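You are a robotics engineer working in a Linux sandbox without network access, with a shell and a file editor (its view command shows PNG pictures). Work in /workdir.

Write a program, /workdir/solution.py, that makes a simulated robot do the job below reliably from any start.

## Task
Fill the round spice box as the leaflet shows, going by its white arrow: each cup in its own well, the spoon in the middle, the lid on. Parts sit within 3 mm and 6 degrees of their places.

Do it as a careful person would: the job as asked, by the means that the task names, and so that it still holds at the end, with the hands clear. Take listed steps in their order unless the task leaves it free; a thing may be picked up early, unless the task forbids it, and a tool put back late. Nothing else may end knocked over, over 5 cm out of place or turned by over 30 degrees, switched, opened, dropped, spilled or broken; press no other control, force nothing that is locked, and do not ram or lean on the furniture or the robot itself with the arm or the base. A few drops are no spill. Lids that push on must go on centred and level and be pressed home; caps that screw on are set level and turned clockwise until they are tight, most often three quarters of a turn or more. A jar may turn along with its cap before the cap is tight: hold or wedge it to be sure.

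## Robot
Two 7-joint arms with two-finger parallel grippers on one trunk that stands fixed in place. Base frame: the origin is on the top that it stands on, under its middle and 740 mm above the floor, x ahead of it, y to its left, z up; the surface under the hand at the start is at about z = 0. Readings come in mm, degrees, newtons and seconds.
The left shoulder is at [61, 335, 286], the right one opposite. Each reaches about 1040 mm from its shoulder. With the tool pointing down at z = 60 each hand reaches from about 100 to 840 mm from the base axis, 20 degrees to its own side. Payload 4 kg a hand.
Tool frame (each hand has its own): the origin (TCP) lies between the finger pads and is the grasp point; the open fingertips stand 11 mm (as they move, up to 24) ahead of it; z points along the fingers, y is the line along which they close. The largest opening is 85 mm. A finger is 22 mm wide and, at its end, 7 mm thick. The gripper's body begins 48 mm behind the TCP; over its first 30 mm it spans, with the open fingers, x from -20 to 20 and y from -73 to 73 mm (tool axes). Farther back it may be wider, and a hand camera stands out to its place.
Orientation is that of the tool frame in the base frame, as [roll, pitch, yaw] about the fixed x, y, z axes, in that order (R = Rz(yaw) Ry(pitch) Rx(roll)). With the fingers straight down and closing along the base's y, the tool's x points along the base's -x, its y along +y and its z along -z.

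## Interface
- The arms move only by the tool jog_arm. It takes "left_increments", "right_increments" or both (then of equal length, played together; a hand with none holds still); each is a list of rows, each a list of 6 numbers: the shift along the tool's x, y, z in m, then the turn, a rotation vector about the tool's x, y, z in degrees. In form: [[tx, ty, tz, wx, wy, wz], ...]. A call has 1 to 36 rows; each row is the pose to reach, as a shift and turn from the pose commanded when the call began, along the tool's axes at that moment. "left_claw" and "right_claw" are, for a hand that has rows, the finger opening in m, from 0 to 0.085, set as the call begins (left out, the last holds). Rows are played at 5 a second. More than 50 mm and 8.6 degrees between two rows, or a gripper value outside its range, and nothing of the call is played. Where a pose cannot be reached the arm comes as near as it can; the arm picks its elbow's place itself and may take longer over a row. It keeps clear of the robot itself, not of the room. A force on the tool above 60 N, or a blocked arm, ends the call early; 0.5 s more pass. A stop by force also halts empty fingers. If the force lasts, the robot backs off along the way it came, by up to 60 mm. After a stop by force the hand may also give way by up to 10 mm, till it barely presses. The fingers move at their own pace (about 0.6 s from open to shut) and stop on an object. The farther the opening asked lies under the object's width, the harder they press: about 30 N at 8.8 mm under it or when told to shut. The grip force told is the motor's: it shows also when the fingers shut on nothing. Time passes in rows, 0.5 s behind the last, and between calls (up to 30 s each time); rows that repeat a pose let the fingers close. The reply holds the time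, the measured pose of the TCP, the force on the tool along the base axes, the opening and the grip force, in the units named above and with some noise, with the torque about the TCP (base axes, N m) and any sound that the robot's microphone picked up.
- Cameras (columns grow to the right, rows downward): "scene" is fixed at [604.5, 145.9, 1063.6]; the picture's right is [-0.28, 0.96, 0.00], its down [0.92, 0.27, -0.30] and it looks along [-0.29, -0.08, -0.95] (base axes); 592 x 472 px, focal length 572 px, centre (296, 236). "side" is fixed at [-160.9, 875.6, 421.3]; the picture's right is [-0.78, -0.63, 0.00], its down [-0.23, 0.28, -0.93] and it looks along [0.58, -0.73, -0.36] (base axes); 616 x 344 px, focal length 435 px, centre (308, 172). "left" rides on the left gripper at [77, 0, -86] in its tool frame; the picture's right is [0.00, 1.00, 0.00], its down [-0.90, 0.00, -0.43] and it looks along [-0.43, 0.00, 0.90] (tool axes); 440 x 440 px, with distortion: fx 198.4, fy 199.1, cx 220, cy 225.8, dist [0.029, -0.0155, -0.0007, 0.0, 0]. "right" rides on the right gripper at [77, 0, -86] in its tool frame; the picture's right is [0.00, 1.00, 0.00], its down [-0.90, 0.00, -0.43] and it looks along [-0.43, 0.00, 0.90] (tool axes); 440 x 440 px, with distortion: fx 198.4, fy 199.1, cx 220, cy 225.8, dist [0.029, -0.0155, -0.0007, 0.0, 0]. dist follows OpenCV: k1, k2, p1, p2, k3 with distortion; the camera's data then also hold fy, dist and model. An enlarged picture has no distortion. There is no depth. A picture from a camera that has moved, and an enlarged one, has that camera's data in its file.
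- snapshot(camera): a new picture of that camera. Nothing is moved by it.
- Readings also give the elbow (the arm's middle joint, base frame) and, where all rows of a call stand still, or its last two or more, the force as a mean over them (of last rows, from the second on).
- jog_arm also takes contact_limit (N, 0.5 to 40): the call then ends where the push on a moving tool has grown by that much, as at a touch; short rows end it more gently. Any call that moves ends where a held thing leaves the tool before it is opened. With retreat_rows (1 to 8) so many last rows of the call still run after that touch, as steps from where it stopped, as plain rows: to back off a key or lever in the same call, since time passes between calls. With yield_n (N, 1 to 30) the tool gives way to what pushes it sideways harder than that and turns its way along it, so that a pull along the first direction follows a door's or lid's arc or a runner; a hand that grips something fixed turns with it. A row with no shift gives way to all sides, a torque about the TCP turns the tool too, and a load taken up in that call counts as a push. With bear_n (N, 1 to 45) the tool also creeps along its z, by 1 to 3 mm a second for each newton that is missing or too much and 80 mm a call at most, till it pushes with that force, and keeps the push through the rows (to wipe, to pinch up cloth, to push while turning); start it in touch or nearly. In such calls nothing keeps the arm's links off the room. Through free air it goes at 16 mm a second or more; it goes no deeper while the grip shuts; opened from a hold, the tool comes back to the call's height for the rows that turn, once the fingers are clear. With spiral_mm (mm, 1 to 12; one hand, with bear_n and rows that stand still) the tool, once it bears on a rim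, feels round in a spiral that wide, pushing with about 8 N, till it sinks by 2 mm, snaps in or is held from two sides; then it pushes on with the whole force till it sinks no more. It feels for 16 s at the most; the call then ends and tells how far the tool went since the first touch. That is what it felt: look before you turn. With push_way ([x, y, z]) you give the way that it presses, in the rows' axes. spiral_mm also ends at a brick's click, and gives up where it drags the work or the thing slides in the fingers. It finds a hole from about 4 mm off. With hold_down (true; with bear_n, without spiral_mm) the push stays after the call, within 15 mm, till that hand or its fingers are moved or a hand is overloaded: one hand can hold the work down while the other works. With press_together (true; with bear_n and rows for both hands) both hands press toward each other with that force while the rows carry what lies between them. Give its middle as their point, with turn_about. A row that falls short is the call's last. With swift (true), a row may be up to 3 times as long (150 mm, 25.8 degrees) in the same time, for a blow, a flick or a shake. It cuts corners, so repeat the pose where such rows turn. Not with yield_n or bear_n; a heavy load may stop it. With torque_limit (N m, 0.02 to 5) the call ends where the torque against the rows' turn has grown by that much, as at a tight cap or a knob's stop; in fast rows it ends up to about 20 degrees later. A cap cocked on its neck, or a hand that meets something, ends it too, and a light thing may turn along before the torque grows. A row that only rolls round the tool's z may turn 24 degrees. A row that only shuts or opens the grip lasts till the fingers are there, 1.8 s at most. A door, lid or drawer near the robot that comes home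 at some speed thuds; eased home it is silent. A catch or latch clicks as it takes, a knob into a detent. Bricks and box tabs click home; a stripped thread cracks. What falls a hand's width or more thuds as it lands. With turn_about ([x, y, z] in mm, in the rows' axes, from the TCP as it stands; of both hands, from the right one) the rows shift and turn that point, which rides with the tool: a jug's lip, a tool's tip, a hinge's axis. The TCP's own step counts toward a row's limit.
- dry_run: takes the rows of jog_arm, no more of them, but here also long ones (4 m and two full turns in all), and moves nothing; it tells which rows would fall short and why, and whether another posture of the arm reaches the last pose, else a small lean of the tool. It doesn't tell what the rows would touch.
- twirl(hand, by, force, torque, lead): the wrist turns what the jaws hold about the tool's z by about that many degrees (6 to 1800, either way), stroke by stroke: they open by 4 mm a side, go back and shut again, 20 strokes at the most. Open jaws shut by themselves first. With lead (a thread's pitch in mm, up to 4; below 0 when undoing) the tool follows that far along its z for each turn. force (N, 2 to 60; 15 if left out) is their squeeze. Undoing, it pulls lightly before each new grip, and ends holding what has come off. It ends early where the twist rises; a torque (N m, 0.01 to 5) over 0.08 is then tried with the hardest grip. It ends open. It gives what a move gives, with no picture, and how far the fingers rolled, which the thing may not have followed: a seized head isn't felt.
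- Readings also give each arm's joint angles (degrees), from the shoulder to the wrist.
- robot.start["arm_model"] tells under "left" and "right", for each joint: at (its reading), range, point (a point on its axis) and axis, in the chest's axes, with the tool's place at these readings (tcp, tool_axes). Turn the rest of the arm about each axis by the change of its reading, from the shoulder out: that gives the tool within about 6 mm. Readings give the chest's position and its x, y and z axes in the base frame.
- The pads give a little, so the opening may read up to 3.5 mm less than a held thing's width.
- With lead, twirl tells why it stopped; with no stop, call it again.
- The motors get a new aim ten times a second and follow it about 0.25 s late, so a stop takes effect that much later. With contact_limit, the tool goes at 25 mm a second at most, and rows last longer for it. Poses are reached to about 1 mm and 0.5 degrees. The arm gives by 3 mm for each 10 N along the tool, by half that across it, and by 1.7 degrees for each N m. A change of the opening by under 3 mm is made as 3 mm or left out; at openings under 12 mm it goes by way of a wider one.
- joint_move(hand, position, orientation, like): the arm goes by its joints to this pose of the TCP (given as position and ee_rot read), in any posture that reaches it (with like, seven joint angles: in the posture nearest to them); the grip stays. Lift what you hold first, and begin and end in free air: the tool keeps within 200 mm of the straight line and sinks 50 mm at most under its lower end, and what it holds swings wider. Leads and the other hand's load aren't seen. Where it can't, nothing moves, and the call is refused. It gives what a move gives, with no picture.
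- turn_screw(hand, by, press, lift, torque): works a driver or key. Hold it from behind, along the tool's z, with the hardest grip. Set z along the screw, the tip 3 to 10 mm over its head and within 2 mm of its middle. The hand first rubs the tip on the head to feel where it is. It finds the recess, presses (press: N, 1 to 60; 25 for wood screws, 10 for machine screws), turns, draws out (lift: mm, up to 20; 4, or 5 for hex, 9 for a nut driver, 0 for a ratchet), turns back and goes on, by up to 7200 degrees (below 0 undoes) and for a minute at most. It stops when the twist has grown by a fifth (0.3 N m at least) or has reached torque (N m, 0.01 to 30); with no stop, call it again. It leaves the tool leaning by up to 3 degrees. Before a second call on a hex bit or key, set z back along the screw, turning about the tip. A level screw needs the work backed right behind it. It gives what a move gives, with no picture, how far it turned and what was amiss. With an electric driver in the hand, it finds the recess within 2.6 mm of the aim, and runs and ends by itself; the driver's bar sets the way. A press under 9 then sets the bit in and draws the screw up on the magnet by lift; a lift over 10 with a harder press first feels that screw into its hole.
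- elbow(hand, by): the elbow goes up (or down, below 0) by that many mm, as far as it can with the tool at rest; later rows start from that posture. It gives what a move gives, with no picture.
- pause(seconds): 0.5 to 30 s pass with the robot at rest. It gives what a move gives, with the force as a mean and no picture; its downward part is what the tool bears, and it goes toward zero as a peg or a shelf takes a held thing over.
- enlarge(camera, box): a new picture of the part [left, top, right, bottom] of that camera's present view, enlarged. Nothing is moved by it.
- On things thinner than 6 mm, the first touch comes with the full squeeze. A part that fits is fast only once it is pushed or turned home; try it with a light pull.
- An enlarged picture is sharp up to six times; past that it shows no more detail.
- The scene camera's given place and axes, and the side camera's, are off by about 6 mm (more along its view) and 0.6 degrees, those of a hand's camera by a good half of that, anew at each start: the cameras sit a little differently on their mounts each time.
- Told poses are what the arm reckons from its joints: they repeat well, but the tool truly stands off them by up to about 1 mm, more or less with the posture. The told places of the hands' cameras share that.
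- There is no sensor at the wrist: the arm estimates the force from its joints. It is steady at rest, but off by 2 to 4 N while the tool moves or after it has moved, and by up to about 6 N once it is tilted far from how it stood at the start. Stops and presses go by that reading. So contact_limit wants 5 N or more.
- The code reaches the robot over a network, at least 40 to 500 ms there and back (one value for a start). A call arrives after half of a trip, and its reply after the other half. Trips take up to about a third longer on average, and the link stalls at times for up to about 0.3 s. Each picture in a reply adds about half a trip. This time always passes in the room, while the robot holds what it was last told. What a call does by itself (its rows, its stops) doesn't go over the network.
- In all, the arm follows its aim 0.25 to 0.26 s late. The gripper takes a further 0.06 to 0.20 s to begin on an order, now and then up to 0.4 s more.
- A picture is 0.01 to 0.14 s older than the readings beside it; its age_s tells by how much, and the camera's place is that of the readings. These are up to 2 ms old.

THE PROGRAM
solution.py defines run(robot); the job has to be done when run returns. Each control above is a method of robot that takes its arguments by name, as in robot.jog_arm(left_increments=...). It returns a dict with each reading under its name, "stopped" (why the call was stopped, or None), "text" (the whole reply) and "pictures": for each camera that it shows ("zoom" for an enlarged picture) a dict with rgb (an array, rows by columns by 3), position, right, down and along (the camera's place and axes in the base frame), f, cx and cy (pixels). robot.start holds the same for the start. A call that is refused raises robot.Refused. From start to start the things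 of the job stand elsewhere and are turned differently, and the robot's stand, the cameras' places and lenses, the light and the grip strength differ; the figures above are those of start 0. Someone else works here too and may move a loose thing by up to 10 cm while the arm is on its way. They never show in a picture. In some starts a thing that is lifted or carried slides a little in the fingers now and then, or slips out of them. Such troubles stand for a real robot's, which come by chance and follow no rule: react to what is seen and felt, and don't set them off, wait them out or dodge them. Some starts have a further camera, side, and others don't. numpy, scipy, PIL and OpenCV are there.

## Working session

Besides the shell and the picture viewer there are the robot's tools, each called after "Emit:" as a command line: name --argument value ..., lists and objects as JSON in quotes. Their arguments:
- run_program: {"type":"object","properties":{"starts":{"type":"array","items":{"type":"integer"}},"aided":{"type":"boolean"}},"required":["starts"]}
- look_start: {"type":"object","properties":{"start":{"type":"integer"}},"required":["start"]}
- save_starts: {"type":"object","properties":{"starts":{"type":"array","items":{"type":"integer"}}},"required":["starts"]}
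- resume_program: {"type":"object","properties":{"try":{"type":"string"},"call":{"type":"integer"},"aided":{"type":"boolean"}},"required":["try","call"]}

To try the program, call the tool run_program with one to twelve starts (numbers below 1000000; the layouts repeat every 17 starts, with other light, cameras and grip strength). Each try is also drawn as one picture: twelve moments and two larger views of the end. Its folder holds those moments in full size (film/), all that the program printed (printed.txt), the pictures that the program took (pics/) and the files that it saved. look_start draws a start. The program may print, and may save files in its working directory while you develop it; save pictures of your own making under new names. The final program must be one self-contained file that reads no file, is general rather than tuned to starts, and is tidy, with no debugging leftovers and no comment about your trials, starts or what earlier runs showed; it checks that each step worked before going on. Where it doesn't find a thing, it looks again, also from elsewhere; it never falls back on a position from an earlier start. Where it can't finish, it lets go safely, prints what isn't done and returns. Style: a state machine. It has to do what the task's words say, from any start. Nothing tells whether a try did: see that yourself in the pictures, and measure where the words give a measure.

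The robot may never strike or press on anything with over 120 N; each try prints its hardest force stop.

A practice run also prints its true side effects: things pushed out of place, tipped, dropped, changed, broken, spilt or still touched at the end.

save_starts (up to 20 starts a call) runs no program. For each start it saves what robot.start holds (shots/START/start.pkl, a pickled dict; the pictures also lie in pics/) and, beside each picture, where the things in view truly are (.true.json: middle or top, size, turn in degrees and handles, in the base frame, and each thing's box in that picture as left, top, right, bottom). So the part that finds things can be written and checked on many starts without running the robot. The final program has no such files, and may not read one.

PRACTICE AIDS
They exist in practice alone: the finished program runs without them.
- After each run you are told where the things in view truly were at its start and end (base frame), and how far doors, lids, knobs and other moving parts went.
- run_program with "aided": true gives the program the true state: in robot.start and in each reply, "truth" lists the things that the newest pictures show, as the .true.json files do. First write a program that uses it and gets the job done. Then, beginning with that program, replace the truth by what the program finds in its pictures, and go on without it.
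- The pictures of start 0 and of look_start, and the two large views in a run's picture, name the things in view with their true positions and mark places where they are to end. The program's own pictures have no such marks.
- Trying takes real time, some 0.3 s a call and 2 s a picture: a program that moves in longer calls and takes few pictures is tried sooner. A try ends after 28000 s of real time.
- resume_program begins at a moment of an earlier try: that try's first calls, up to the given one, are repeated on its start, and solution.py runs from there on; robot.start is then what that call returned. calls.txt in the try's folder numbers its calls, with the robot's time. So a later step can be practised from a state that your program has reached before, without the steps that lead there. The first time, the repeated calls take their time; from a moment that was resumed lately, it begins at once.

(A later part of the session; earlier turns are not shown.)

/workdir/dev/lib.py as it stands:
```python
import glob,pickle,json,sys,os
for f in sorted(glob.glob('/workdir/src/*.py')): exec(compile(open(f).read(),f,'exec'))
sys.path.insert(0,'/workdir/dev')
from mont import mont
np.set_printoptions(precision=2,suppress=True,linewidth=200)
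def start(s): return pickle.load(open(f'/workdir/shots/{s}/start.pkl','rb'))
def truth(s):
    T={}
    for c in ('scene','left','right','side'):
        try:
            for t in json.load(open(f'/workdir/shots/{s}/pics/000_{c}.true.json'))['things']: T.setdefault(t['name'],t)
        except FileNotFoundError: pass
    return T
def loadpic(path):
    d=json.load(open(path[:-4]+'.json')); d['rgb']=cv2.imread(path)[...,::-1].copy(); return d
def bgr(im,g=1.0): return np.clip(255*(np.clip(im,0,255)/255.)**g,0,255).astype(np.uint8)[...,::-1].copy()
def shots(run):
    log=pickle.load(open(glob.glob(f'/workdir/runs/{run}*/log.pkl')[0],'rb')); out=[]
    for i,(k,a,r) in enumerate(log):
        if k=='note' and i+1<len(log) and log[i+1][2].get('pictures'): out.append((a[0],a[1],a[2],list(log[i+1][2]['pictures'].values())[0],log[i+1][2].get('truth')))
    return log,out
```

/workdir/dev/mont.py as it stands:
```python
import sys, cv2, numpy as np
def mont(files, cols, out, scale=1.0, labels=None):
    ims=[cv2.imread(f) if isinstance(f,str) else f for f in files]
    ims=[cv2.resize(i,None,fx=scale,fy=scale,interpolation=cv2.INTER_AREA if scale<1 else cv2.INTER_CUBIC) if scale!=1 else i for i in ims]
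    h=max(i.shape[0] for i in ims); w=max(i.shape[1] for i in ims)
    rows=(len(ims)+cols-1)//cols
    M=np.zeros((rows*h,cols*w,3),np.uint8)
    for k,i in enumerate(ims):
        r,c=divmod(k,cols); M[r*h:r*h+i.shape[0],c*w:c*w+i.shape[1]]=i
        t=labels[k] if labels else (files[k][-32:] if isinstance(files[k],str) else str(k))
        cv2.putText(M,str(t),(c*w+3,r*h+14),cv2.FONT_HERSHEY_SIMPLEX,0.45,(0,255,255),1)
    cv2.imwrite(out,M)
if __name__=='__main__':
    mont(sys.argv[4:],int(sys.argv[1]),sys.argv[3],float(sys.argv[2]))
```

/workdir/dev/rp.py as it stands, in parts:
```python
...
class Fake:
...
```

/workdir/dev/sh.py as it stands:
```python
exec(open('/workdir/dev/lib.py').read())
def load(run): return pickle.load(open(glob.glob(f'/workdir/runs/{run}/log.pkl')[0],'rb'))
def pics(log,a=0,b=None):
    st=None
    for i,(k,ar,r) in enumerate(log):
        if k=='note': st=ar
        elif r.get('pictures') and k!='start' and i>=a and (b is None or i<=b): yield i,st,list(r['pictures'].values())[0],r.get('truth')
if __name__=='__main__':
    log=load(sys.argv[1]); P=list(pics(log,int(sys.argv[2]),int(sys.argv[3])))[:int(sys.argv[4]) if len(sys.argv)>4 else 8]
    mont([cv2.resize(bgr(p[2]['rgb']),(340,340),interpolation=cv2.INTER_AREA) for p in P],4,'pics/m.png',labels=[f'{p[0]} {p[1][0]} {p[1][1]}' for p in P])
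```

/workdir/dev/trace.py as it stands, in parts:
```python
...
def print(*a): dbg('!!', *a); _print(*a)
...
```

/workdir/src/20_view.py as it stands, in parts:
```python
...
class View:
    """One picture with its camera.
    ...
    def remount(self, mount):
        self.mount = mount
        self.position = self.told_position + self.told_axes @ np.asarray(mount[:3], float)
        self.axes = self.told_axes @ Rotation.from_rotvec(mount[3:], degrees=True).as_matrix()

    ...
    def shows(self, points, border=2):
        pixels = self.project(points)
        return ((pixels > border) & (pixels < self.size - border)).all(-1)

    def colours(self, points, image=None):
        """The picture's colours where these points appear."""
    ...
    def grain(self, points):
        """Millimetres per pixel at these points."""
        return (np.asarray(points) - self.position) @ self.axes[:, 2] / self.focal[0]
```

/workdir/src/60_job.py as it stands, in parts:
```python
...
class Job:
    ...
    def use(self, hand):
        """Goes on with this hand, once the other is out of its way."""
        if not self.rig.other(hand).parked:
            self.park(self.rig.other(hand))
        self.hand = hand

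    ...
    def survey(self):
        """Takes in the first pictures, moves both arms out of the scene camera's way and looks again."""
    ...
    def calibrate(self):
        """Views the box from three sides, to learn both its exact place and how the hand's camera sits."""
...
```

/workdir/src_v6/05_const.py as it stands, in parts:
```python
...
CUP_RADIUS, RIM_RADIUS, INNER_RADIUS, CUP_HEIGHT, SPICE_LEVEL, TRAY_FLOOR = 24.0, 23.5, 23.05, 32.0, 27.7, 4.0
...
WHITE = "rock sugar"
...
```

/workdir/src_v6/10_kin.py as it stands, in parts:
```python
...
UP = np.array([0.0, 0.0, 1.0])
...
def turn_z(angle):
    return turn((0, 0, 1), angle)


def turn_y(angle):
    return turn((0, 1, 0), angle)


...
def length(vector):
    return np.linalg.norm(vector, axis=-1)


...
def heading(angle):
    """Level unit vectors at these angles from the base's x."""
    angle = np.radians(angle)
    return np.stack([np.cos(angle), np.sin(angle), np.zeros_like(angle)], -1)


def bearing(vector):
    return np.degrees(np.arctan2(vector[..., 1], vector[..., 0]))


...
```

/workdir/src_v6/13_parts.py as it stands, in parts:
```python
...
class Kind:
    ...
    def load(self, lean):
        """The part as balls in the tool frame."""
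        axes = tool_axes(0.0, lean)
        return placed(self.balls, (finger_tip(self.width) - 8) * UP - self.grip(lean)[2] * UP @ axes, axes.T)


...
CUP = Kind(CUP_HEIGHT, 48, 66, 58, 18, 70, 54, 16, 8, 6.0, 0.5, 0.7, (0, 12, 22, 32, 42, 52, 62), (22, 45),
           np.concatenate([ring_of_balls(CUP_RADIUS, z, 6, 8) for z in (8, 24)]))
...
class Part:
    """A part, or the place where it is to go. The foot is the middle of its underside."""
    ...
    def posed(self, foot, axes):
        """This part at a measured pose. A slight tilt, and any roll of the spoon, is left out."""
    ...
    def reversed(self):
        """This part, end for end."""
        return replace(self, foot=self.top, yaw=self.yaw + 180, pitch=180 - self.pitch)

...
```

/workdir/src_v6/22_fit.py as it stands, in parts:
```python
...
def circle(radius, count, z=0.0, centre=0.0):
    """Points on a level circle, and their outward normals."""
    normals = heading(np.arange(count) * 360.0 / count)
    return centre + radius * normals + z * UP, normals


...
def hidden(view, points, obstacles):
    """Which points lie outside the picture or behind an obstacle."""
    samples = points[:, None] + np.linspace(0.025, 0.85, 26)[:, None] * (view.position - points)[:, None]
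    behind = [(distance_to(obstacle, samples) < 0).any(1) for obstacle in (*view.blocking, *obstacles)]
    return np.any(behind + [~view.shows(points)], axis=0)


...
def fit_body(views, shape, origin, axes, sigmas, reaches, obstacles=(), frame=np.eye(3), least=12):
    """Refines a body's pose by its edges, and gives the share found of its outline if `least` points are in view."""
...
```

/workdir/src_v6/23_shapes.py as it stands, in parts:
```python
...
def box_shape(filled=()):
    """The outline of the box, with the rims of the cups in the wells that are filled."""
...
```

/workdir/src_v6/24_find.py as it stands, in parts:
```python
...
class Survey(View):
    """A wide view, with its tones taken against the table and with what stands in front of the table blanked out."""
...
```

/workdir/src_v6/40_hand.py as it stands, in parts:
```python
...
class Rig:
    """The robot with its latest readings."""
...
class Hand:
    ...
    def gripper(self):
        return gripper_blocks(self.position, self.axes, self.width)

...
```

View /workdir/pics/m.png

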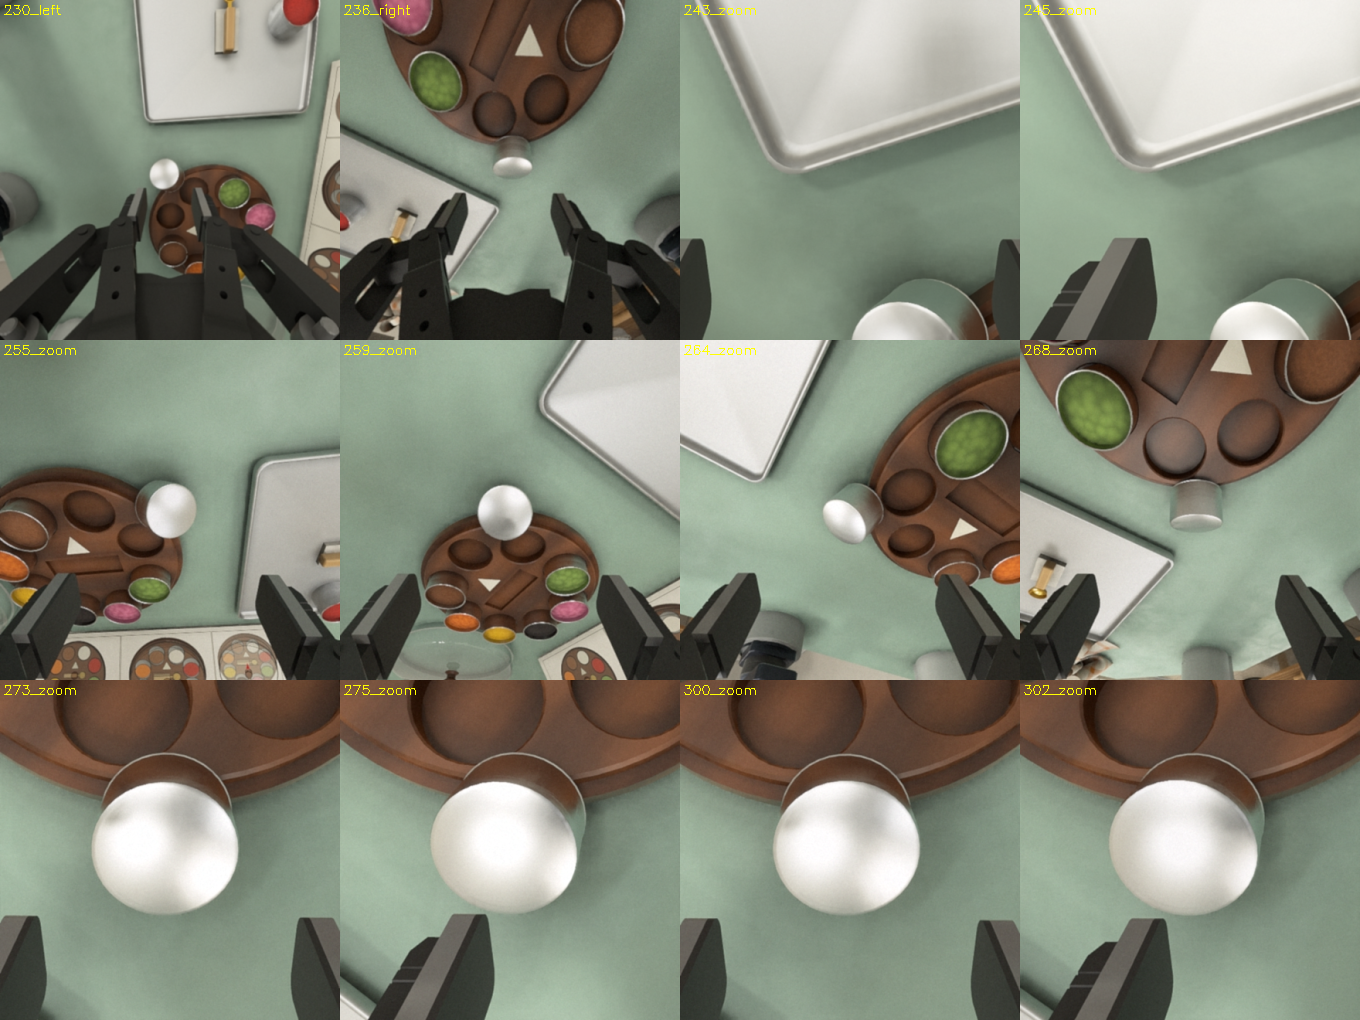

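```bash
cd /workdir; export OMP_NUM_THREADS=1; ls dev; ls runs | tr '\n' ' ' | cut -c1-4000; echo; grep -l "toppled\|openness" runs/*/out.txt | tr '\n' ' '; cat dev/inj_topple*.py 2>/dev/null | head -70
```

```text
ba.py
cal.pkl
cal.py
chk.py
cwhite.py
ed.py
exp1.py
exp2.py
exp3.py
face2.pkl
fallen.py
held_cases.pkl
ik1.py
inj_drop.py
inj_off.py
inj_path.py
inj_slip.py
inj_topple.py
inj_verify.py
kin.py
lib.py
m1.png
m2.png
m3.png
mkface.py
mkgrip.py
mont.py
moves.py
o1.txt
o2.txt
rec.py
rp.py
sh.py
show.py
slight.py
spoonlog.py
spoonpics.py
sum.py
t1.py
t2.py
t3.py
t4.py
t5.py
t6.py
t7.py
t8.py
t9.py
t_129.py
t_129b.py
t_centre.py
t_fuzz.py
t_jump.py
talias.py
tb.py
tbox.py
tc.py
tf.py
tface.py
tface2.py
tface3.py
tfall.py
th.py
theld.py
theld2.py
theld3.py
theld4.py
tlight.py
tp.py
tpanel.py
tpanel2.py
tplan.py
trace.py
tscan.py
tslide.py
tw.py
tw2.py
tw3.py
tw4.py
twhite.py
twhite2.py
vis.py
white.pkl
wrap.py
002_start6 003_start13 004_start13 006_start3 007_start9 008_start13 009_start13 010_start13 011_start0 011_start1 011_start2 011_start4 011_start5 011_start6 012_start4 013_start10 013_start11 013_start12 013_start14 013_start15 013_start16 013_start5 013_start6 013_start7 013_start8 014_start11 014_start6 014_start7 015_start102 015_start103 015_start104 015_start105 016_start11 016_start2 016_start7 017_start2 017_start20 017_start26 017_start7 021_start217 021_start221 021_start7 022_start300 022_start301 022_start302 022_start303 022_start304 022_start305 022_start306 022_start307 023_start308 023_start309 023_start310 023_start311 023_start312 023_start313 023_start314 023_start315 023_start316 024_start309 024_start310 024_start317 024_start318 024_start319 024_start320 024_start321 024_start322 024_start323 024_start324 025_start325 025_start326 025_start327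 025_start328 025_start329 025_start330 025_start331 025_start332 026_start333 026_start334 026_start335 026_start336 026_start337 026_start338 027_start339 027_start340 027_start341 027_start342 027_start343 028_start344 028_start345 028_start346 028_start347 028_start348 028_start349 029_start350 029_start351 029_start352 029_start353 029_start354 029_start355 030_start356 030_start357 030_start358 030_start359 030_start360 031_start361 031_start362 031_start363 031_start364 031_start365 032_start366 032_start367 032_start368 032_start369 033_start366 033_start368 033_start369 033_start370 033_start371 034_start106 034_start107 034_start108 034_start109 034_start110 034_start111 034_start112 034_start113 034_start114 034_start115 034_start116 034_start117 035_start116 036_start111 036_start116 037_start118 037_start119 037_start120 037_start121 037_start122 037_start123 037_start124 037_start125 038_start126 038_start127 038_start128 038_start129 038_start130 038_start131 038_start132 038_start133 038_start134 038_start135 038_start136 038_start137 039_start129 040_start400 040_start401 040_start402 040_start403 040_start404 040_start405 040_start406 040_start407 040_start408 040_start409 040_start410 040_start411 041_start412 041_start414 042_start138 042_start139 042_start140 042_start141 042_start142 042_start143 042_start144 042_start145 042_start146 042_start147 042_start148 042_start149 043_start142 043_start431 043_start448 043_start465 043_start482 043_start499 044_start150 044_start151 044_start152 044_start153 044_start154 044_start155 044_start156 044_start157 044_start158 044_start159 044_start160 044_start161 

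runs/016_start11/out.txt runs/016_start7/out.txt runs/017_start2/out.txt runs/017_start20/out.txt runs/017_start26/out.txt runs/017_start7/out.txt runs/021_start217/out.txt runs/025_start332/out.txt runs/026_start334/out.txt runs/032_start366/out.txt runs/032_start367/out.txt runs/032_start368/out.txt runs/032_start369/out.txt runs/033_start366/out.txt runs/033_start368/out.txt runs/033_start369/out.txt runs/033_start370/out.txt runs/033_start371/out.txt runs/034_start116/out.txt runs/037_start125/out.txt runs/040_start406/out.txt 
def inject():
    """Drops every cup once, half over the edge of another thing."""
    rng = np.random.default_rng(); done = Counter(); bring = Job.bring
    def dropping(self, goals):
        if done[self.wanted] >= 3 or self.held.toppled or self.wanted not in SPICES or False: return bring(self, goals)
        part = self.in_hand(); b = self.bench
        cups = [p.foot for p in b.loose.values() if p.kind is CUP] + [b.goal(n).foot for n in b.seated]
        if self.wanted != WHITE and not done[self.wanted] and rng.random() < SKIP: done[self.wanted] = 9; return bring(self, goals)
        done[self.wanted] += 1
        for _ in range(10):
            spot = cups[rng.integers(len(cups))] + rng.uniform(27, 40) * heading(rng.uniform(0, 360))
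            _, corners, cost = self.planner().carry(self.hand.joints[None], self.hand.pose[None], np.zeros(1), part, Part(part.name, CUP, at_height(spot, 50)))
            if cost < BLOCKED: break
        else: return bring(self, goals)
        self.hand.glide(corners[1:]); self.hand.set_opening(self.held.kind.release)
        r = self.rig.call('snapshot', camera='scene'); r2 = self.rig.call('snapshot', camera=self.hand.name)
        t = [t for t in r.get('truth', []) + r2.get('truth', []) if t['name'] == self.wanted + ' cup'][-1:]
        if t and t[0].get('tilt', 0) > 15: done[self.wanted] = 9
        raise Setback(f'DROP at {np.round(spot[:2])} ' + ' '.join(f"{t['centre']} tilt {t.get('tilt')}" for t in t))
    Job.bring = dropping
LIMIT, SKIP = 8, 0.6
```

```bash
cd /workdir; export OMP_NUM_THREADS=1; for f in $(grep -l "toppled\|openness" runs/*/out.txt); do echo "== $f $(ls $(dirname $f)/log.pkl 2>/dev/null | wc -l)"; grep -E " scan middle|DROP.*tilt [0-9][0-9]" $f | cut -c1-130 | head -6; done; cat dev/tscan.py | head -40; python - <<'E'
import pickle
log=pickle.load(open('/workdir/runs/033_start370/log.pkl','rb'))
for k,a,r in log:
    for t in r.get('truth',[]) or []:
        if t.get('tilt',0)>30 and 'cup' in t['name']: print(t); raise SystemExit
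E
```

```text
== runs/016_start11/out.txt 1
!! cardamom: DROP at [453. 383.] [421.0, 354.0, 28.0] tilt 90
57 t=135 cpu=11.2 cardamom scan middle [420.5 353.8  28.1] yaw 220 pitch 89
!! rose petal: DROP at [444. 348.] [426.0, 378.0, 28.0] tilt 90
178 t=334 cpu=8.1 rose petal scan middle [426.2 378.   27.8] yaw 145 pitch 90
!! cinnamon: DROP at [422. 133.] [471.0, 183.0, 25.0] tilt 153
== runs/016_start7/out.txt 1
!! cardamom: DROP at [443. 193.] [420.0, 177.0, 28.0] tilt 90
41 t=105 cpu=9.0 cardamom scan middle [419.5 176.9  28. ] yaw 219 pitch 89
== runs/017_start2/out.txt 1
!! turmeric: DROP at [381. 180.] [308.0, 142.0, 28.0] tilt 90
124 t=211 cpu=8.7 turmeric scan middle [304.6 137.5  28.9] yaw 152 pitch 89
!! dried peel: DROP at [448. -96.] [498.0, -107.0, 16.0] tilt 180
212 t=337 cpu=7.7 dried peel scan middle [ 497.6 -107.1   15.1] yaw 153 pitch 180
250 t=413 cpu=6.8 dried peel scan middle [ 498.2 -107.3   15. ] yaw 182 pitch 180
273 t=457 cpu=8.1 dried peel scan middle [ 498.2 -107.3   15. ] yaw 174 pitch 180
== runs/017_start20/out.txt 1
!! rose petal: DROP at [424. 129.] [424.0, 116.0, 32.0] tilt 61
71 t=151 cpu=10.4 rose petal scan middle [424.  117.   31.6] yaw -36 pitch 61
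94 t=194 cpu=10.7 rose petal scan middle [423.8 117.2  31.3] yaw -36 pitch 61
117 t=236 cpu=9.8 rose petal scan middle [423.7 117.   31.5] yaw -36 pitch 61
140 t=277 cpu=9.8 rose petal scan middle [423.8 117.   31.6] yaw -36 pitch 62
163 t=319 cpu=8.9 rose petal scan middle [423.7 117.2  31.7] yaw -36 pitch 61
== runs/017_start26/out.txt 1
!! clove: DROP at [243. 138.] [265.0, 70.0, 28.0] tilt 90
97 t=209 cpu=10.2 clove scan middle [265.   69.9  28. ] yaw 216 pitch 90
!! turmeric: DROP at [295. 194.] [246.0, 256.0, 28.0] tilt 90
205 t=416 cpu=8.0 turmeric scan middle [246.4 256.1  28.2] yaw 58 pitch 90
== runs/017_start7/out.txt 1
!! rose petal: DROP at [443. 319.] [320.0, 188.0, 28.0] tilt 90
== runs/021_start217/out.txt 1
!! cardamom: DROP 10/37 [453.0, 414.0, 24.0] tilt 25
!! clove: DROP 2/19 [425.0, 353.0, 28.0] tilt 90
146 t=251 cpu=9.7 clove scan middle [423.2 353.   28.2] yaw 59 pitch 90
!! rock sugar: DROP 9/13 [247.0, 104.0, 26.0] tilt 36
613 t=808 cpu=0.5 spoon scan middle [315.9  30.3  44.4] yaw 90 pitch 0
709 t=943 cpu=1.0 lid scan middle [310.1 -11.3  50.7] yaw -0 pitch 0
== runs/025_start332/out.txt 1
!! chilli: DROP 17/22 [271.0, 113.0, 28.0] tilt 90
332 t=489 cpu=10.1 chilli scan middle [271.6 112.4  27.9] yaw 87 pitch 90
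!! lid: DROP 4/13 [323.0, -290.0, 51.0] tilt 11
== runs/026_start334/out.txt 1
115 t=226 cpu=11.5 rose petal scan middle [185.5 223.4  23.8] yaw 207 pitch 89
== runs/032_start366/out.txt 1
!! cardamom: DROP at [399. 194.] [361.0, 212.0, 28.0] tilt 90
42 t=121 cpu=9.9 cardamom scan middle [360.  211.4  28. ] yaw 133 pitch 90
== runs/032_start367/out.txt 1
!! cardamom: DROP at [450. 210.] [500.0, 191.0, 24.0] tilt 90
43 t=110 cpu=9.6 cardamom scan middle [500.4 190.8  23.9] yaw 1 pitch 89
334 t=499 cpu=1.6 rock sugar scan middle [ 386.6 -101.9   18. ] yaw 0 pitch 0
!! rock sugar: DROP at [ 405. -108.] [461.0, -97.0, 27.0] tilt 136
374 t=565 cpu=4.5 rock sugar scan middle [413.   88.9  53.7] yaw -0 pitch 0
400 t=616 cpu=9.7 rock sugar scan middle [333.  -70.9  59. ] yaw 103 pitch 5
== runs/032_start368/out.txt 1
!! rock sugar: DROP at [410. 142.] [507.0, 177.0, 24.0] tilt 90
255 t=404 cpu=2.3 rock sugar scan middle [506.1 175.1  18. ] yaw -0 pitch 0
349 t=619 cpu=3.5 rock sugar scan middle [627.  307.4  54.1] yaw 0 pitch 0
412 t=784 cpu=8.7 rock sugar scan middle [359.5 522.8  27.3] yaw -119 pitch 45
515 t=999 cpu=8.8 rock sugar scan middle [280.2 574.2  16.6] yaw 44 pitch 70
543 t=1054 cpu=8.1 rock sugar scan middle [369.5 537.4  17. ] yaw 135 pitch 21
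== runs/032_start369/out.txt 1
!! cardamom: DROP at [517. 211.] [597.0, 184.0, 24.0] tilt 90
42 t=112 cpu=9.3 cardamom scan middle [597.1 180.4  23.6] yaw -6 pitch 88
86 t=195 cpu=10.3 cardamom scan middle [596.5 180.4  23.5] yaw -7 pitch 90
119 t=250 cpu=10.1 cardamom scan middle [596.6 180.3  23.5] yaw -7 pitch 90
151 t=304 cpu=9.8 cardamom scan middle [596.5 180.4  23.7] yaw -7 pitch 90
183 t=358 cpu=10.3 cardamom scan middle [596.5 180.3  23.4] yaw -7 pitch 90
== runs/033_start366/out.txt 1
!! cardamom: DROP at [302.  80.] [263.0, 82.0, 28.0] tilt 90
60 t=162 cpu=10.4 cardamom scan middle [263.5  81.7  27.7] yaw 180 pitch 91
!! clove: DROP at [300. 148.] [243.0, 71.0, 28.0] tilt 90
184 t=357 cpu=8.6 clove scan middle [241.8  70.5  28.6] yaw 313 pitch 91
!! dried peel: DROP at [303. 146.] [312.0, 137.0, 38.0] tilt 43
319 t=581 cpu=3.9 dried peel scan middle [313.6 145.8  18. ] yaw -0 pitch 0
== runs/033_start368/out.txt 1
!! cardamom: DROP at [341. 385.] [370.0, 391.0, 28.0] tilt 90
42 t=119 cpu=8.0 cardamom scan middle [369.3 392.3  28.2] yaw 3 pitch 90
== runs/033_start369/out.txt 1
!! clove: DROP at [509. 223.] [585.0, 239.0, 16.0] tilt 180
119 t=186 cpu=9.3 clove scan middle [584.6 239.1  15.3] yaw 203 pitch 180
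218 t=375 cpu=6.8 clove scan middle [597.9 343.7  24.4] yaw 336 pitch 89
!! dried peel: DROP at [423. 138.] [451.0, 119.0, 28.0] tilt 90
353 t=560 cpu=7.5 dried peel scan middle [450.8 119.3  28.3] yaw 0 pitch 89
!! rock sugar: DROP at [ 301. -114.] [233.0, -146.0, 26.0] tilt 88
== runs/033_start370/out.txt 1
!! clove: DROP at [421. 292.] [439.0, 294.0, 32.0] tilt 58
112 t=195 cpu=11.8 clove scan middle [436.8 293.2  31.6] yaw 11 pitch 60
!! dried peel: DROP at [407. 260.] [422.0, 221.0, 28.0] tilt 90
239 t=360 cpu=8.0 dried peel scan middle [421.3 219.5  27.9] yaw 303 pitch 89
!! cinnamon: DROP at [318.  70.] [287.0, 70.0, 32.0] tilt 89
409 t=606 cpu=8.6 cinnamon scan middle [285.8  69.7  31.2] yaw -5 pitch 91
== runs/033_start371/out.txt 1
!! clove: DROP at [456.  11.] [490.0, -40.0, 24.0] tilt 90
127 t=248 cpu=12.6 clove scan middle [490.5 -39.6  23.8] yaw 265 pitch 89
!! cinnamon: DROP at [ 420. -141.] [415.0, -139.0, 46.0] tilt 35
315 t=524 cpu=1.2 cinnamon scan middle [ 422.1 -153.3   18. ] yaw 0 pitch 0
331 t=569 cpu=8.9 cinnamon scan middle [ 414.5 -138.8   46.4] yaw -160 pitch 35
!! rock sugar: DROP at [ 423. -142.] [418.0, -145.0, 46.0] tilt 36
== runs/034_start116/out.txt 1
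315 t=463 cpu=7.7 rock sugar scan middle [ 59.3 259.9  24.7] yaw 189 pitch 90
342 t=477 cpu=1.3 rock sugar scan middle [-22.5 511.7  54.2] yaw 0 pitch 0
355 t=493 cpu=8.4 rock sugar scan middle [ 56.6 260.5  20.3] yaw 188 pitch 89
378 t=512 cpu=9.1 rock sugar scan middle [ 57.1 260.5  21.3] yaw 188 pitch 89
401 t=532 cpu=8.4 rock sugar scan middle [ 59.2 260.5  24.7] yaw 188 pitch 89
424 t=552 cpu=8.6 rock sugar scan middle [ 56.8 260.5  20.7] yaw 188 pitch 89
== runs/037_start125/out.txt 1
172 t=317 cpu=10.0 turmeric scan middle [ 206.9 -118.9   24.1] yaw 339 pitch 89
225 t=418 cpu=6.4 turmeric scan middle [ 319.5 -434.2   23.8] yaw 239 pitch 90
== runs/040_start406/out.txt 1
206 t=333 cpu=12.5 cinnamon scan middle [212.2 -45.7  24.1] yaw 171 pitch 88
384 t=570 cpu=7.0 spoon scan middle [405.5 143.7  10.5] yaw 68 pitch 0
434 t=658 cpu=5.9 spoon scan middle [550.8 311.5   6. ] yaw -124 pitch 0
492 t=755 cpu=4.6 spoon scan middle [566.3 391.1   7.2] yaw -120 pitch 0
exec(open('/workdir/dev/rp.py').read())
def scans(run):
    log=load(run); cur=None; last={}
    for i,st,v,T,rig in replay(log,1):
        if st[0]!='scan': continue
        if cur is None or cur['st'] is not st:
            if cur and len(cur['views'])==4: yield cur
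            cur=dict(st=st,views=[],i=i,truth=None,run=run)
        for t in T or []:
            if t['name']==st[1]+' cup': cur['truth']=t
        if isinstance(v,Survey): cur['tone']=v.table_tone
        else: cur['views'].append(v); cur['rig']=rig
    if cur and len(cur['views'])==4: yield cur
def bench_of(c):
    b=Bench(c['rig']); d=c['st'][3]; b.box=d['box']; b.wells=list(SPICES); b.spoon_turn=-90
    K=lambda n: CUP if n in SPICES else SPOON if n=='spoon' else LID
    b.loose={n:Part(n,K(n),*p) for n,p in d['loose'].items()}; name=c['st'][1]
    b.seated=list(SPICES)[:list(SPICES).index(name)]
    A=sum(np.eye(3)-np.outer(r,r) for r in [v.rays(v.size/2)/length(v.rays(v.size/2)) for v in c['views']])
    B=sum((np.eye(3)-np.outer(r,r))@v.position for v in c['views'] for r in [v.rays(v.size/2)/length(v.rays(v.size/2))])
    b.last_places[name]=at_height(np.linalg.solve(A,B),0)
    return b,name
if __name__=='__main__':
    ims=[];lab=[]
    _f=find_bare_cup
    def find_bare_cup(*a):
        global R; R=_f(*a); return R
    for run in sys.argv[1:]:
      for run in sorted(glob.glob(f'runs/{run}*')):
        for c in scans(run.split('/')[1]):
            b,name=bench_of(c); t=c['truth']
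            if name not in SPICES: continue
            t0=time.time(); b.note_bare_cup(name,c['views'],c['tone']); p=b.loose.get(name,R[0]); o=b.neighbours(name)
            print(c['run'],c['i'],name,f'{time.time()-t0:.0f}s share {R[1]:.2f} pitch {p.pitch:.0f}','truth',t and (t['tilt'],round(float(length(p.middle-t['centre'])),1),'off',round(float(length((b.last_places[name]-t['centre'])[:2])))),
                  'open',[round(openness(c['views'],q,c['tone'],o),2) for q in (p,p.reversed())])
            if t and length((b.last_places[name]-t['centre'])[:2])<150:
                for v in c['views']:
                    w=v.window(np.array(t['centre']),45); ims.append(cv2.resize(bgr(v.image[w[1]:w[3],w[0]:w[2]]),(165,165),interpolation=cv2.INTER_CUBIC)); lab.append(f"{c['i']} {name}")
    if ims: mont(ims[:48],8,'pics/m.png',labels=lab[:48])
{'name': 'clove cup', 'centre': [439.0, 294.0, 32.0], 'size': [48.0, 48.0, 32.0], 'yaw': -82.0, 'tilt': 58, 'foot_top_z': [0.0, 63.0]}
```

```bash
cd /workdir; export OMP_NUM_THREADS=1; cat > dev/mkends.py <<'E'
exec(open('/workdir/dev/rp.py').read())
import re
cases=[]
def add(kind,run,i,views,foot,axes,tone,name):
    foot,axes,sh=fit_body(views,bare_cup_shape,foot,axes,np.array([2,2,2,4,4,4.]),(3,2,1.5,1))
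    if sh>0.5: cases.append(dict(kind=kind,run=run,i=i,views=views,foot=foot,axes=axes,tone=tone,share=sh,name=name))
for f in sys.argv[2:]:
    run=f.split('/')[1]; log=load(run); txt=open(f'runs/{run}/out.txt').read()
    res={int(m[0]):(m[1],np.array(m[2].split(),float),float(m[3]),float(m[4])) for m in re.findall(r'(?m)^(\d+) t=\S+ cpu=\S+ ([a-z ]+) scan middle \[(.*?)\] yaw (\S+) pitch (\S+)',txt)}
    groups=[]; rig=Rig(Fake(log[0][2])); T={}; tone=None
    for i,(k,ar,r) in enumerate(log):
        if k=='note': groups.append(dict(i=i,st=ar,views=[],T=None,tone=tone))
        elif k!='start':
            if 'left_position' in r: rig.readings=r
            for t in r.get('truth') or []: T[t['name']]=t
            g=groups[-1]
            if k in('enlarge','snapshot') and ar['camera']!='scene' and len(g['st'])>3:
                h=rig.hands[ar['camera']]; h.camera.remount(g['st'][3]['mounts'][h.name])
                if k=='enlarge': g['views'].append(View(r['pictures']['zoom'],h.camera.mount,h.gripper())); g['T']=dict(T)
                elif g['st'][0] in('scan','inspect'):
                    s=rig.survey(h,r['pictures'][h.name])
                    if s.useful: tone=g['tone']=s.table_tone
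    lying={}; seen=Counter()
    for g in groups:
        st,name=g['st'][:2]
        if g['i'] in res and res[g['i']][3]>55: lying[name]=res[g['i']]
        if st=='carry': lying.pop(name,None)
        if not g['views'] or not g['T'] or st not in('scan','inspect'): continue
        t=g['T'].get(name+' cup')
        if name in lying and t and t.get('tilt',0)>55 and length(lying[name][1]-t['centre'])<8 and seen[name,st]<2:
            seen[name,st]+=1
            _,mid,yaw,pitch=lying[name]; ax=turn_z(yaw)@turn_y(pitch)
            add('lying',run,g['i'],g['views'],mid-16*ax[:,2],ax,g['tone'],name)
        w=g['T'].get(WHITE+' cup')
        if w and w.get('tilt',0)<3 and ((st=='scan' and len(g['views'])==4 and sum(v.shows(np.array(w['centre']),30) for v in g['views'])>=2) or (st=='inspect' and name==WHITE)) and seen['w',st]<2:
            seen['w',st]+=1
            add('white',run,g['i'],g['views'],np.array(w['centre'])-16*UP,np.eye(3),g['tone'],WHITE)
    print(run,len(cases),flush=True)
for c in cases:
    for v in c['views']: v.image=v.image.astype(np.uint8)
pickle.dump([{**c,'views':[v.__dict__ for v in c['views']]} for c in cases],open(sys.argv[1],'wb'))
E
L=$(grep -l "toppled\|openness" runs/*/out.txt); (python dev/mkends.py /tmp/ends1.pkl $(echo $L | cut -d' ' -f1-13) 2>&1 | tail -15) & python dev/mkends.py /tmp/ends2.pkl $(echo $L | cut -d' ' -f14-) runs/040_start40[0-5]/out.txt runs/043*/out.txt 2>&1 | tail -22; wait
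```

```text
016_start11 6
016_start7 10
017_start2 15
017_start20 19
017_start26 25
017_start7 25
021_start217 30
025_start332 35
026_start334 36
032_start366 39
032_start367 46
032_start368 47
032_start369 49
033_start366 12
033_start368 15
033_start369 22
033_start370 32
033_start371 38
034_start116 38
037_start125 38
040_start406 43
040_start400 44
040_start401 45
040_start402 46
040_start403 47
040_start404 48
040_start405 49
043_start142 50
043_start431 51
043_start448 52
043_start465 53
043_start482 54
043_start499 55
```

```bash
cd /workdir; export OMP_NUM_THREADS=1; cat > dev/ends.py <<'E'
exec(open('/workdir/dev/rp.py').read())
def mk(d):
    v=View.__new__(View); v.__dict__=dict(d); v.image=np.float32(v.image); return v
C=[{**c,'views':[mk(v) for v in c['views']]} for f in sorted(glob.glob('/tmp/ends*.pkl')) for c in pickle.load(open(f,'rb'))]
def part_of(c):
    p=Part(c['name'],CUP,c['foot'],share=c['share']).posed(c['foot'],c['axes']); return p
def facing(v,p): return (v.position-p.top)@p.axes[:,2]/length(v.position-p.top)
def rect(v,p,n=110,R=30):
    u=np.linspace(-R,R,n); ax=p.axes; d=(v.position-p.top)@ax; e=heading(bearing(d)); f=np.cross(UP,e)
    pts=p.top+(u[:,None,None]*e+u[None,:,None]*f)@ax.T
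    return bgr(v.colours(pts))
E
cat > /tmp/a.py <<'E'
exec(open('/workdir/dev/ends.py').read())
# the failed run
P='runs/044_start161/pics/'
import os
zs=[f for f in sorted(os.listdir(P)) if f.endswith('zoom.png')]
rs=[f for f in sorted(os.listdir(P)) if f.endswith('right.png')]
print(rs[:8])
cal=[P+'%03d_zoom.png'%(int(f[:3])+1) for f in rs[1:6]]; cal=[c for c in cal if os.path.exists(c)][:3]; print(cal)
V=[View(loadpic(c)) for c in cal]
m,o,a,sh=calibrate(V,box_shape([0,1]),np.array([356.,-75,0]),turn_z(-90),[]); print(m,o,sh)
out=[]
for grp in ([255,259,264,268],[273,275],[283,287,291,295],[300,302]):
    V=[View(loadpic(P+f'{n}_zoom.png'),m) for n in grp]
    best=max((fit_body(V,bare_cup_shape,np.array([284,29,26.])-16*(turn_z(y)@turn_y(p))[:,2],turn_z(y)@turn_y(p),np.array([4,4,4,12,12,12.]),(6,4,3,2,1.5,1)) for y in (-55,) for p in (145,155)),key=lambda f:f[2])
    p=Part(WHITE,CUP,best[0]).posed(*best[:2]); print(p.middle,p.yaw,p.pitch,best[2])
    for v in V: v.image=v.image.astype(np.uint8)
    out.append(dict(kind='lying',run='044_start161',i=grp[0],views=[v.__dict__ for v in V],foot=best[0],axes=best[1],tone=Survey(loadpic(P+'254_right.png'),m,(),[]).table_tone,share=best[2],name=WHITE))
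pickle.dump(out,open('/tmp/ends3.pkl','wb'))
E
python /tmp/a.py; cat > /tmp/b.py <<'E'
exec(open('/workdir/dev/ends.py').read())
F,W=[],[]
for c in C:
    p=part_of(c); q=p.reversed() if c['kind']=='lying' else p
    for v in c['views']:
        if facing(v,q)>0.2 and v.shows(q.top,20): (F if c['kind']=='lying' else W).append((rect(v,q),f"{facing(v,q):.1f} {v.grain(q.top):.1f}"))
print(len(F),len(W))
rng=np.random.default_rng(0)
S=[F[i] for i in np.sort(rng.choice(len(F),48,replace=False))]+[W[i] for i in np.sort(rng.choice(len(W),48,replace=False))]
mont([s[0] for s in S],12,'pics/m.png',labels=[s[1] for s in S])
E
python /tmp/b.py
```

```text
['000_right.png', '100_right.png', '105_right.png', '110_right.png', '114_right.png', '122_right.png', '236_right.png', '254_right.png']
['runs/044_start161/pics/101_zoom.png', 'runs/044_start161/pics/106_zoom.png', 'runs/044_start161/pics/111_zoom.png']
[-0.04  2.95  6.31 -0.15 -0.14 -0.07] [356.43 -76.58   0.  ] 0.46633416458852867
[284.55  28.    25.73] -54.75632358643728 147.29213788472305 0.6339622641509434
[285.76  29.43  24.2 ] -56.98083108718101 146.88848371659108 0.6711409395973155
[284.54  28.01  25.65] -54.68260647580015 147.56751042842333 0.678030303030303
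[285.88  29.33  23.94] -57.08903459408464 147.1186475871471 0.738255033557047
75 81
```

View /workdir/pics/m.png

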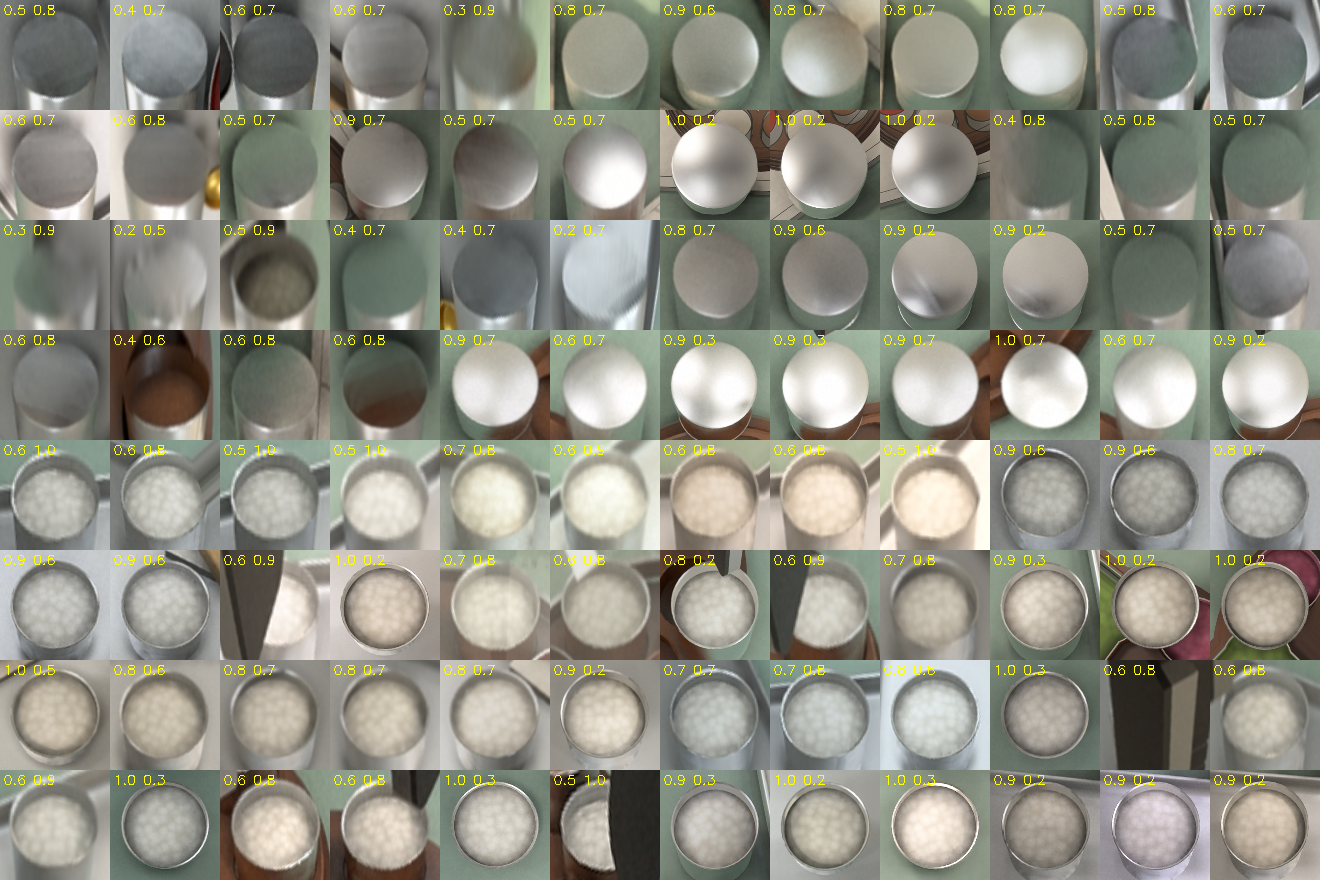

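```bash
cd /workdir; export OMP_NUM_THREADS=1; cat > /tmp/c.py <<'E'
exec(open('/workdir/dev/ends.py').read())
import matplotlib; matplotlib.use('Agg'); import matplotlib.pyplot as plt
E
python -c "import matplotlib" 2>&1; cat > /tmp/c.py <<'E'
exec(open('/workdir/dev/ends.py').read())
def feats(v,p):
    eye=(v.position-p.foot)@p.axes
    def L(pts): return np.log(v.colours(p.foot+pts@p.axes.T).mean(-1)+6)
    n=heading(bearing(eye)+180+np.linspace(-50,50,15))
    prof=np.array([np.median(L(r*n+SPICE_LEVEL*UP)) for r in np.arange(10,26.1,1)])
    # texture
    u=np.arange(-16,16.1,0.5); pts=np.stack(np.meshgrid(u,u,[SPICE_LEVEL],indexing='ij'),-1)[:,:,0]
    off=heading(bearing(eye))*min(-(CUP_HEIGHT-SPICE_LEVEL)*length(eye[:2])/(eye[2]-CUP_HEIGHT)/2,0)
    im=L(pts+off); g=lambda s: ndimage.gaussian_filter(im,s/0.5,mode='nearest')
    bp=g(0.8)-2*g(1.3)+g(1.66); m=length(pts[...,:2])<12
    return prof,np.median(np.abs(bp[m]))*1000
rows=[]
for c in C:
    p=part_of(c)
    for end,q in (('top',p),('foot',p.reversed())):
        for v in c['views']:
            face=q.top+np.concatenate([circle(r,12)[0] for r in (6,12,22)])@q.axes.T
            if facing(v,q)>0.25 and not hidden(v,face,[]).any():
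                prof,tex=feats(v,q)
                lab='foot' if end=='foot' else 'white' if c['name']==WHITE else 'col'
                rows.append((lab,c['run'],c['i'],c['name'],facing(v,q),v.grain(q.top),prof,tex,rect(v,q)))
for lab in ('foot','white','col'):
    R=[r for r in rows if r[0]==lab]; P=np.array([r[6]-r[6][6] for r in R])
    print(lab,len(R)); print(np.round(np.quantile(P,(0.05,0.5,0.95),axis=0),2))
    print('tex',np.round(np.quantile([r[7] for r in R],(0,0.05,0.25,0.5,0.75,0.95,1)),2))
pickle.dump(rows,open('/tmp/rows.pkl','wb'))
E
python /tmp/c.py
```

```text
Traceback (most recent call last):
  File "<string>", line 1, in <module>
    import matplotlib
ModuleNotFoundError: No module named 'matplotlib'
foot 72
[[-0.09 -0.07 -0.05 -0.04 -0.03 -0.02  0.   -0.02 -0.05 -0.08 -0.1  -0.11 -0.12 -0.13 -0.23 -0.26 -0.56]
 [-0.   -0.   -0.   -0.   -0.    0.    0.   -0.   -0.01 -0.01 -0.01 -0.01 -0.01 -0.02 -0.02 -0.03 -0.05]
 [ 0.15  0.13  0.1   0.07  0.05  0.03  0.    0.01  0.02  0.03  0.03  0.03  0.04  0.04  0.05  0.06  0.05]]
tex [0.29 0.33 0.57 0.76 1.13 1.58 1.88]
white 69
[[ 0.02  0.02  0.02  0.02  0.02  0.01  0.   -0.05 -0.11 -0.18 -0.3  -0.46 -0.54 -0.54 -0.62 -0.61 -0.57]
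 [ 0.07  0.07  0.05  0.05  0.05  0.03  0.   -0.03 -0.06 -0.12 -0.19 -0.29 -0.39 -0.38 -0.42 -0.44 -0.39]
 [ 0.14  0.13  0.13  0.1   0.09  0.06  0.   -0.01 -0.02 -0.05 -0.09 -0.15 -0.23 -0.09  0.05 -0.05  0.02]]
tex [0.5  0.88 1.5  2.04 2.45 2.68 2.82]
col 56
[[ 0.1   0.06  0.04  0.01  0.01 -0.01  0.   -0.09 -0.16 -0.22 -0.27 -0.33 -0.3  -0.41 -0.53 -0.46 -0.22]
 [ 0.18  0.15  0.14  0.1   0.08  0.04  0.   -0.03 -0.06 -0.07 -0.09  0.02  0.06  0.14  0.18  0.22  0.25]
 [ 0.43  0.39  0.31  0.25  0.17  0.09  0.    0.03  0.11  0.18  0.26  0.54  0.6   0.61  0.62  0.67  1.19]]
tex [1.37 1.55 2.23 2.76 3.15 4.26 6.24]
```

```bash
cd /workdir; export OMP_NUM_THREADS=1; cat > /tmp/d.py <<'E'
exec(open('/workdir/dev/lib.py').read())
rows=pickle.load(open('/tmp/rows.pkl','rb'))
for c in (0,0.5,1):
    f=lambda r: r[6][6]-r[6][12]-c*(r[6][0]-r[6][6])
    for lab in ('foot','white'):
        v=np.sort([f(r) for r in rows if r[0]==lab]); print(c,lab,np.round(v[:7],2),np.round(np.median(v),2),np.round(v[-7:],2))
f=lambda r: r[6][6]-r[6][12]
S=sorted([r for r in rows if r[0]=='foot'],key=f)[-8:]+sorted([r for r in rows if r[0]=='white'],key=f)[:8]
for r in S: print(r[:4],round(r[4],2),round(f(r),2))
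mont([r[8] for r in S],8,'pics/m.png',labels=[f'{f(r):.2f}' for r in S])
E
python /tmp/d.py
```

```text
0 foot [-0.18 -0.08 -0.05 -0.04 -0.04 -0.03 -0.03] 0.01 [0.11 0.11 0.11 0.13 0.15 0.19 0.21]
0 white [-0.07  0.04  0.21  0.22  0.23  0.24  0.24] 0.39 [0.52 0.52 0.53 0.55 0.55 0.57 0.65]
0.5 foot [-0.09 -0.08 -0.07 -0.06 -0.04 -0.04 -0.03] 0.01 [0.07 0.07 0.08 0.09 0.1  0.13 0.14]
0.5 white [-0.18 -0.09  0.16  0.2   0.2   0.21  0.22] 0.35 [0.47 0.5  0.5  0.5  0.51 0.52 0.64]
1 foot [-0.2  -0.19 -0.07 -0.06 -0.06 -0.05 -0.04] 0.01 [0.07 0.08 0.08 0.09 0.1  0.14 0.14]
1 white [-0.29 -0.21  0.11  0.16  0.17  0.18  0.19] 0.31 [0.44 0.45 0.47 0.48 0.48 0.5  0.63]
('foot', '044_start161', 273, 'rock sugar') 0.9 0.1
('foot', '044_start161', 273, 'rock sugar') 0.87 0.11
('foot', '044_start161', 255, 'rock sugar') 0.64 0.11
('foot', '044_start161', 300, 'rock sugar') 0.89 0.11
('foot', '044_start161', 283, 'rock sugar') 0.64 0.13
('foot', '033_start371', 519, 'chilli') 0.54 0.15
('foot', '032_start367', 463, 'rock sugar') 0.53 0.19
('foot', '032_start367', 463, 'rock sugar') 0.53 0.21
('white', '033_start366', 634, 'rock sugar') 0.3 -0.07
('white', '033_start366', 634, 'rock sugar') 0.36 0.04
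('white', '025_start332', 226, 'rock sugar') 0.9 0.21
('white', '017_start26', 205, 'rock sugar') 0.73 0.22
('white', '033_start370', 239, 'rock sugar') 0.56 0.23
('white', '017_start26', 205, 'rock sugar') 0.72 0.24
('white', '021_start217', 687, 'rock sugar') 0.65 0.24
('white', '021_start217', 687, 'rock sugar') 0.67 0.24
```

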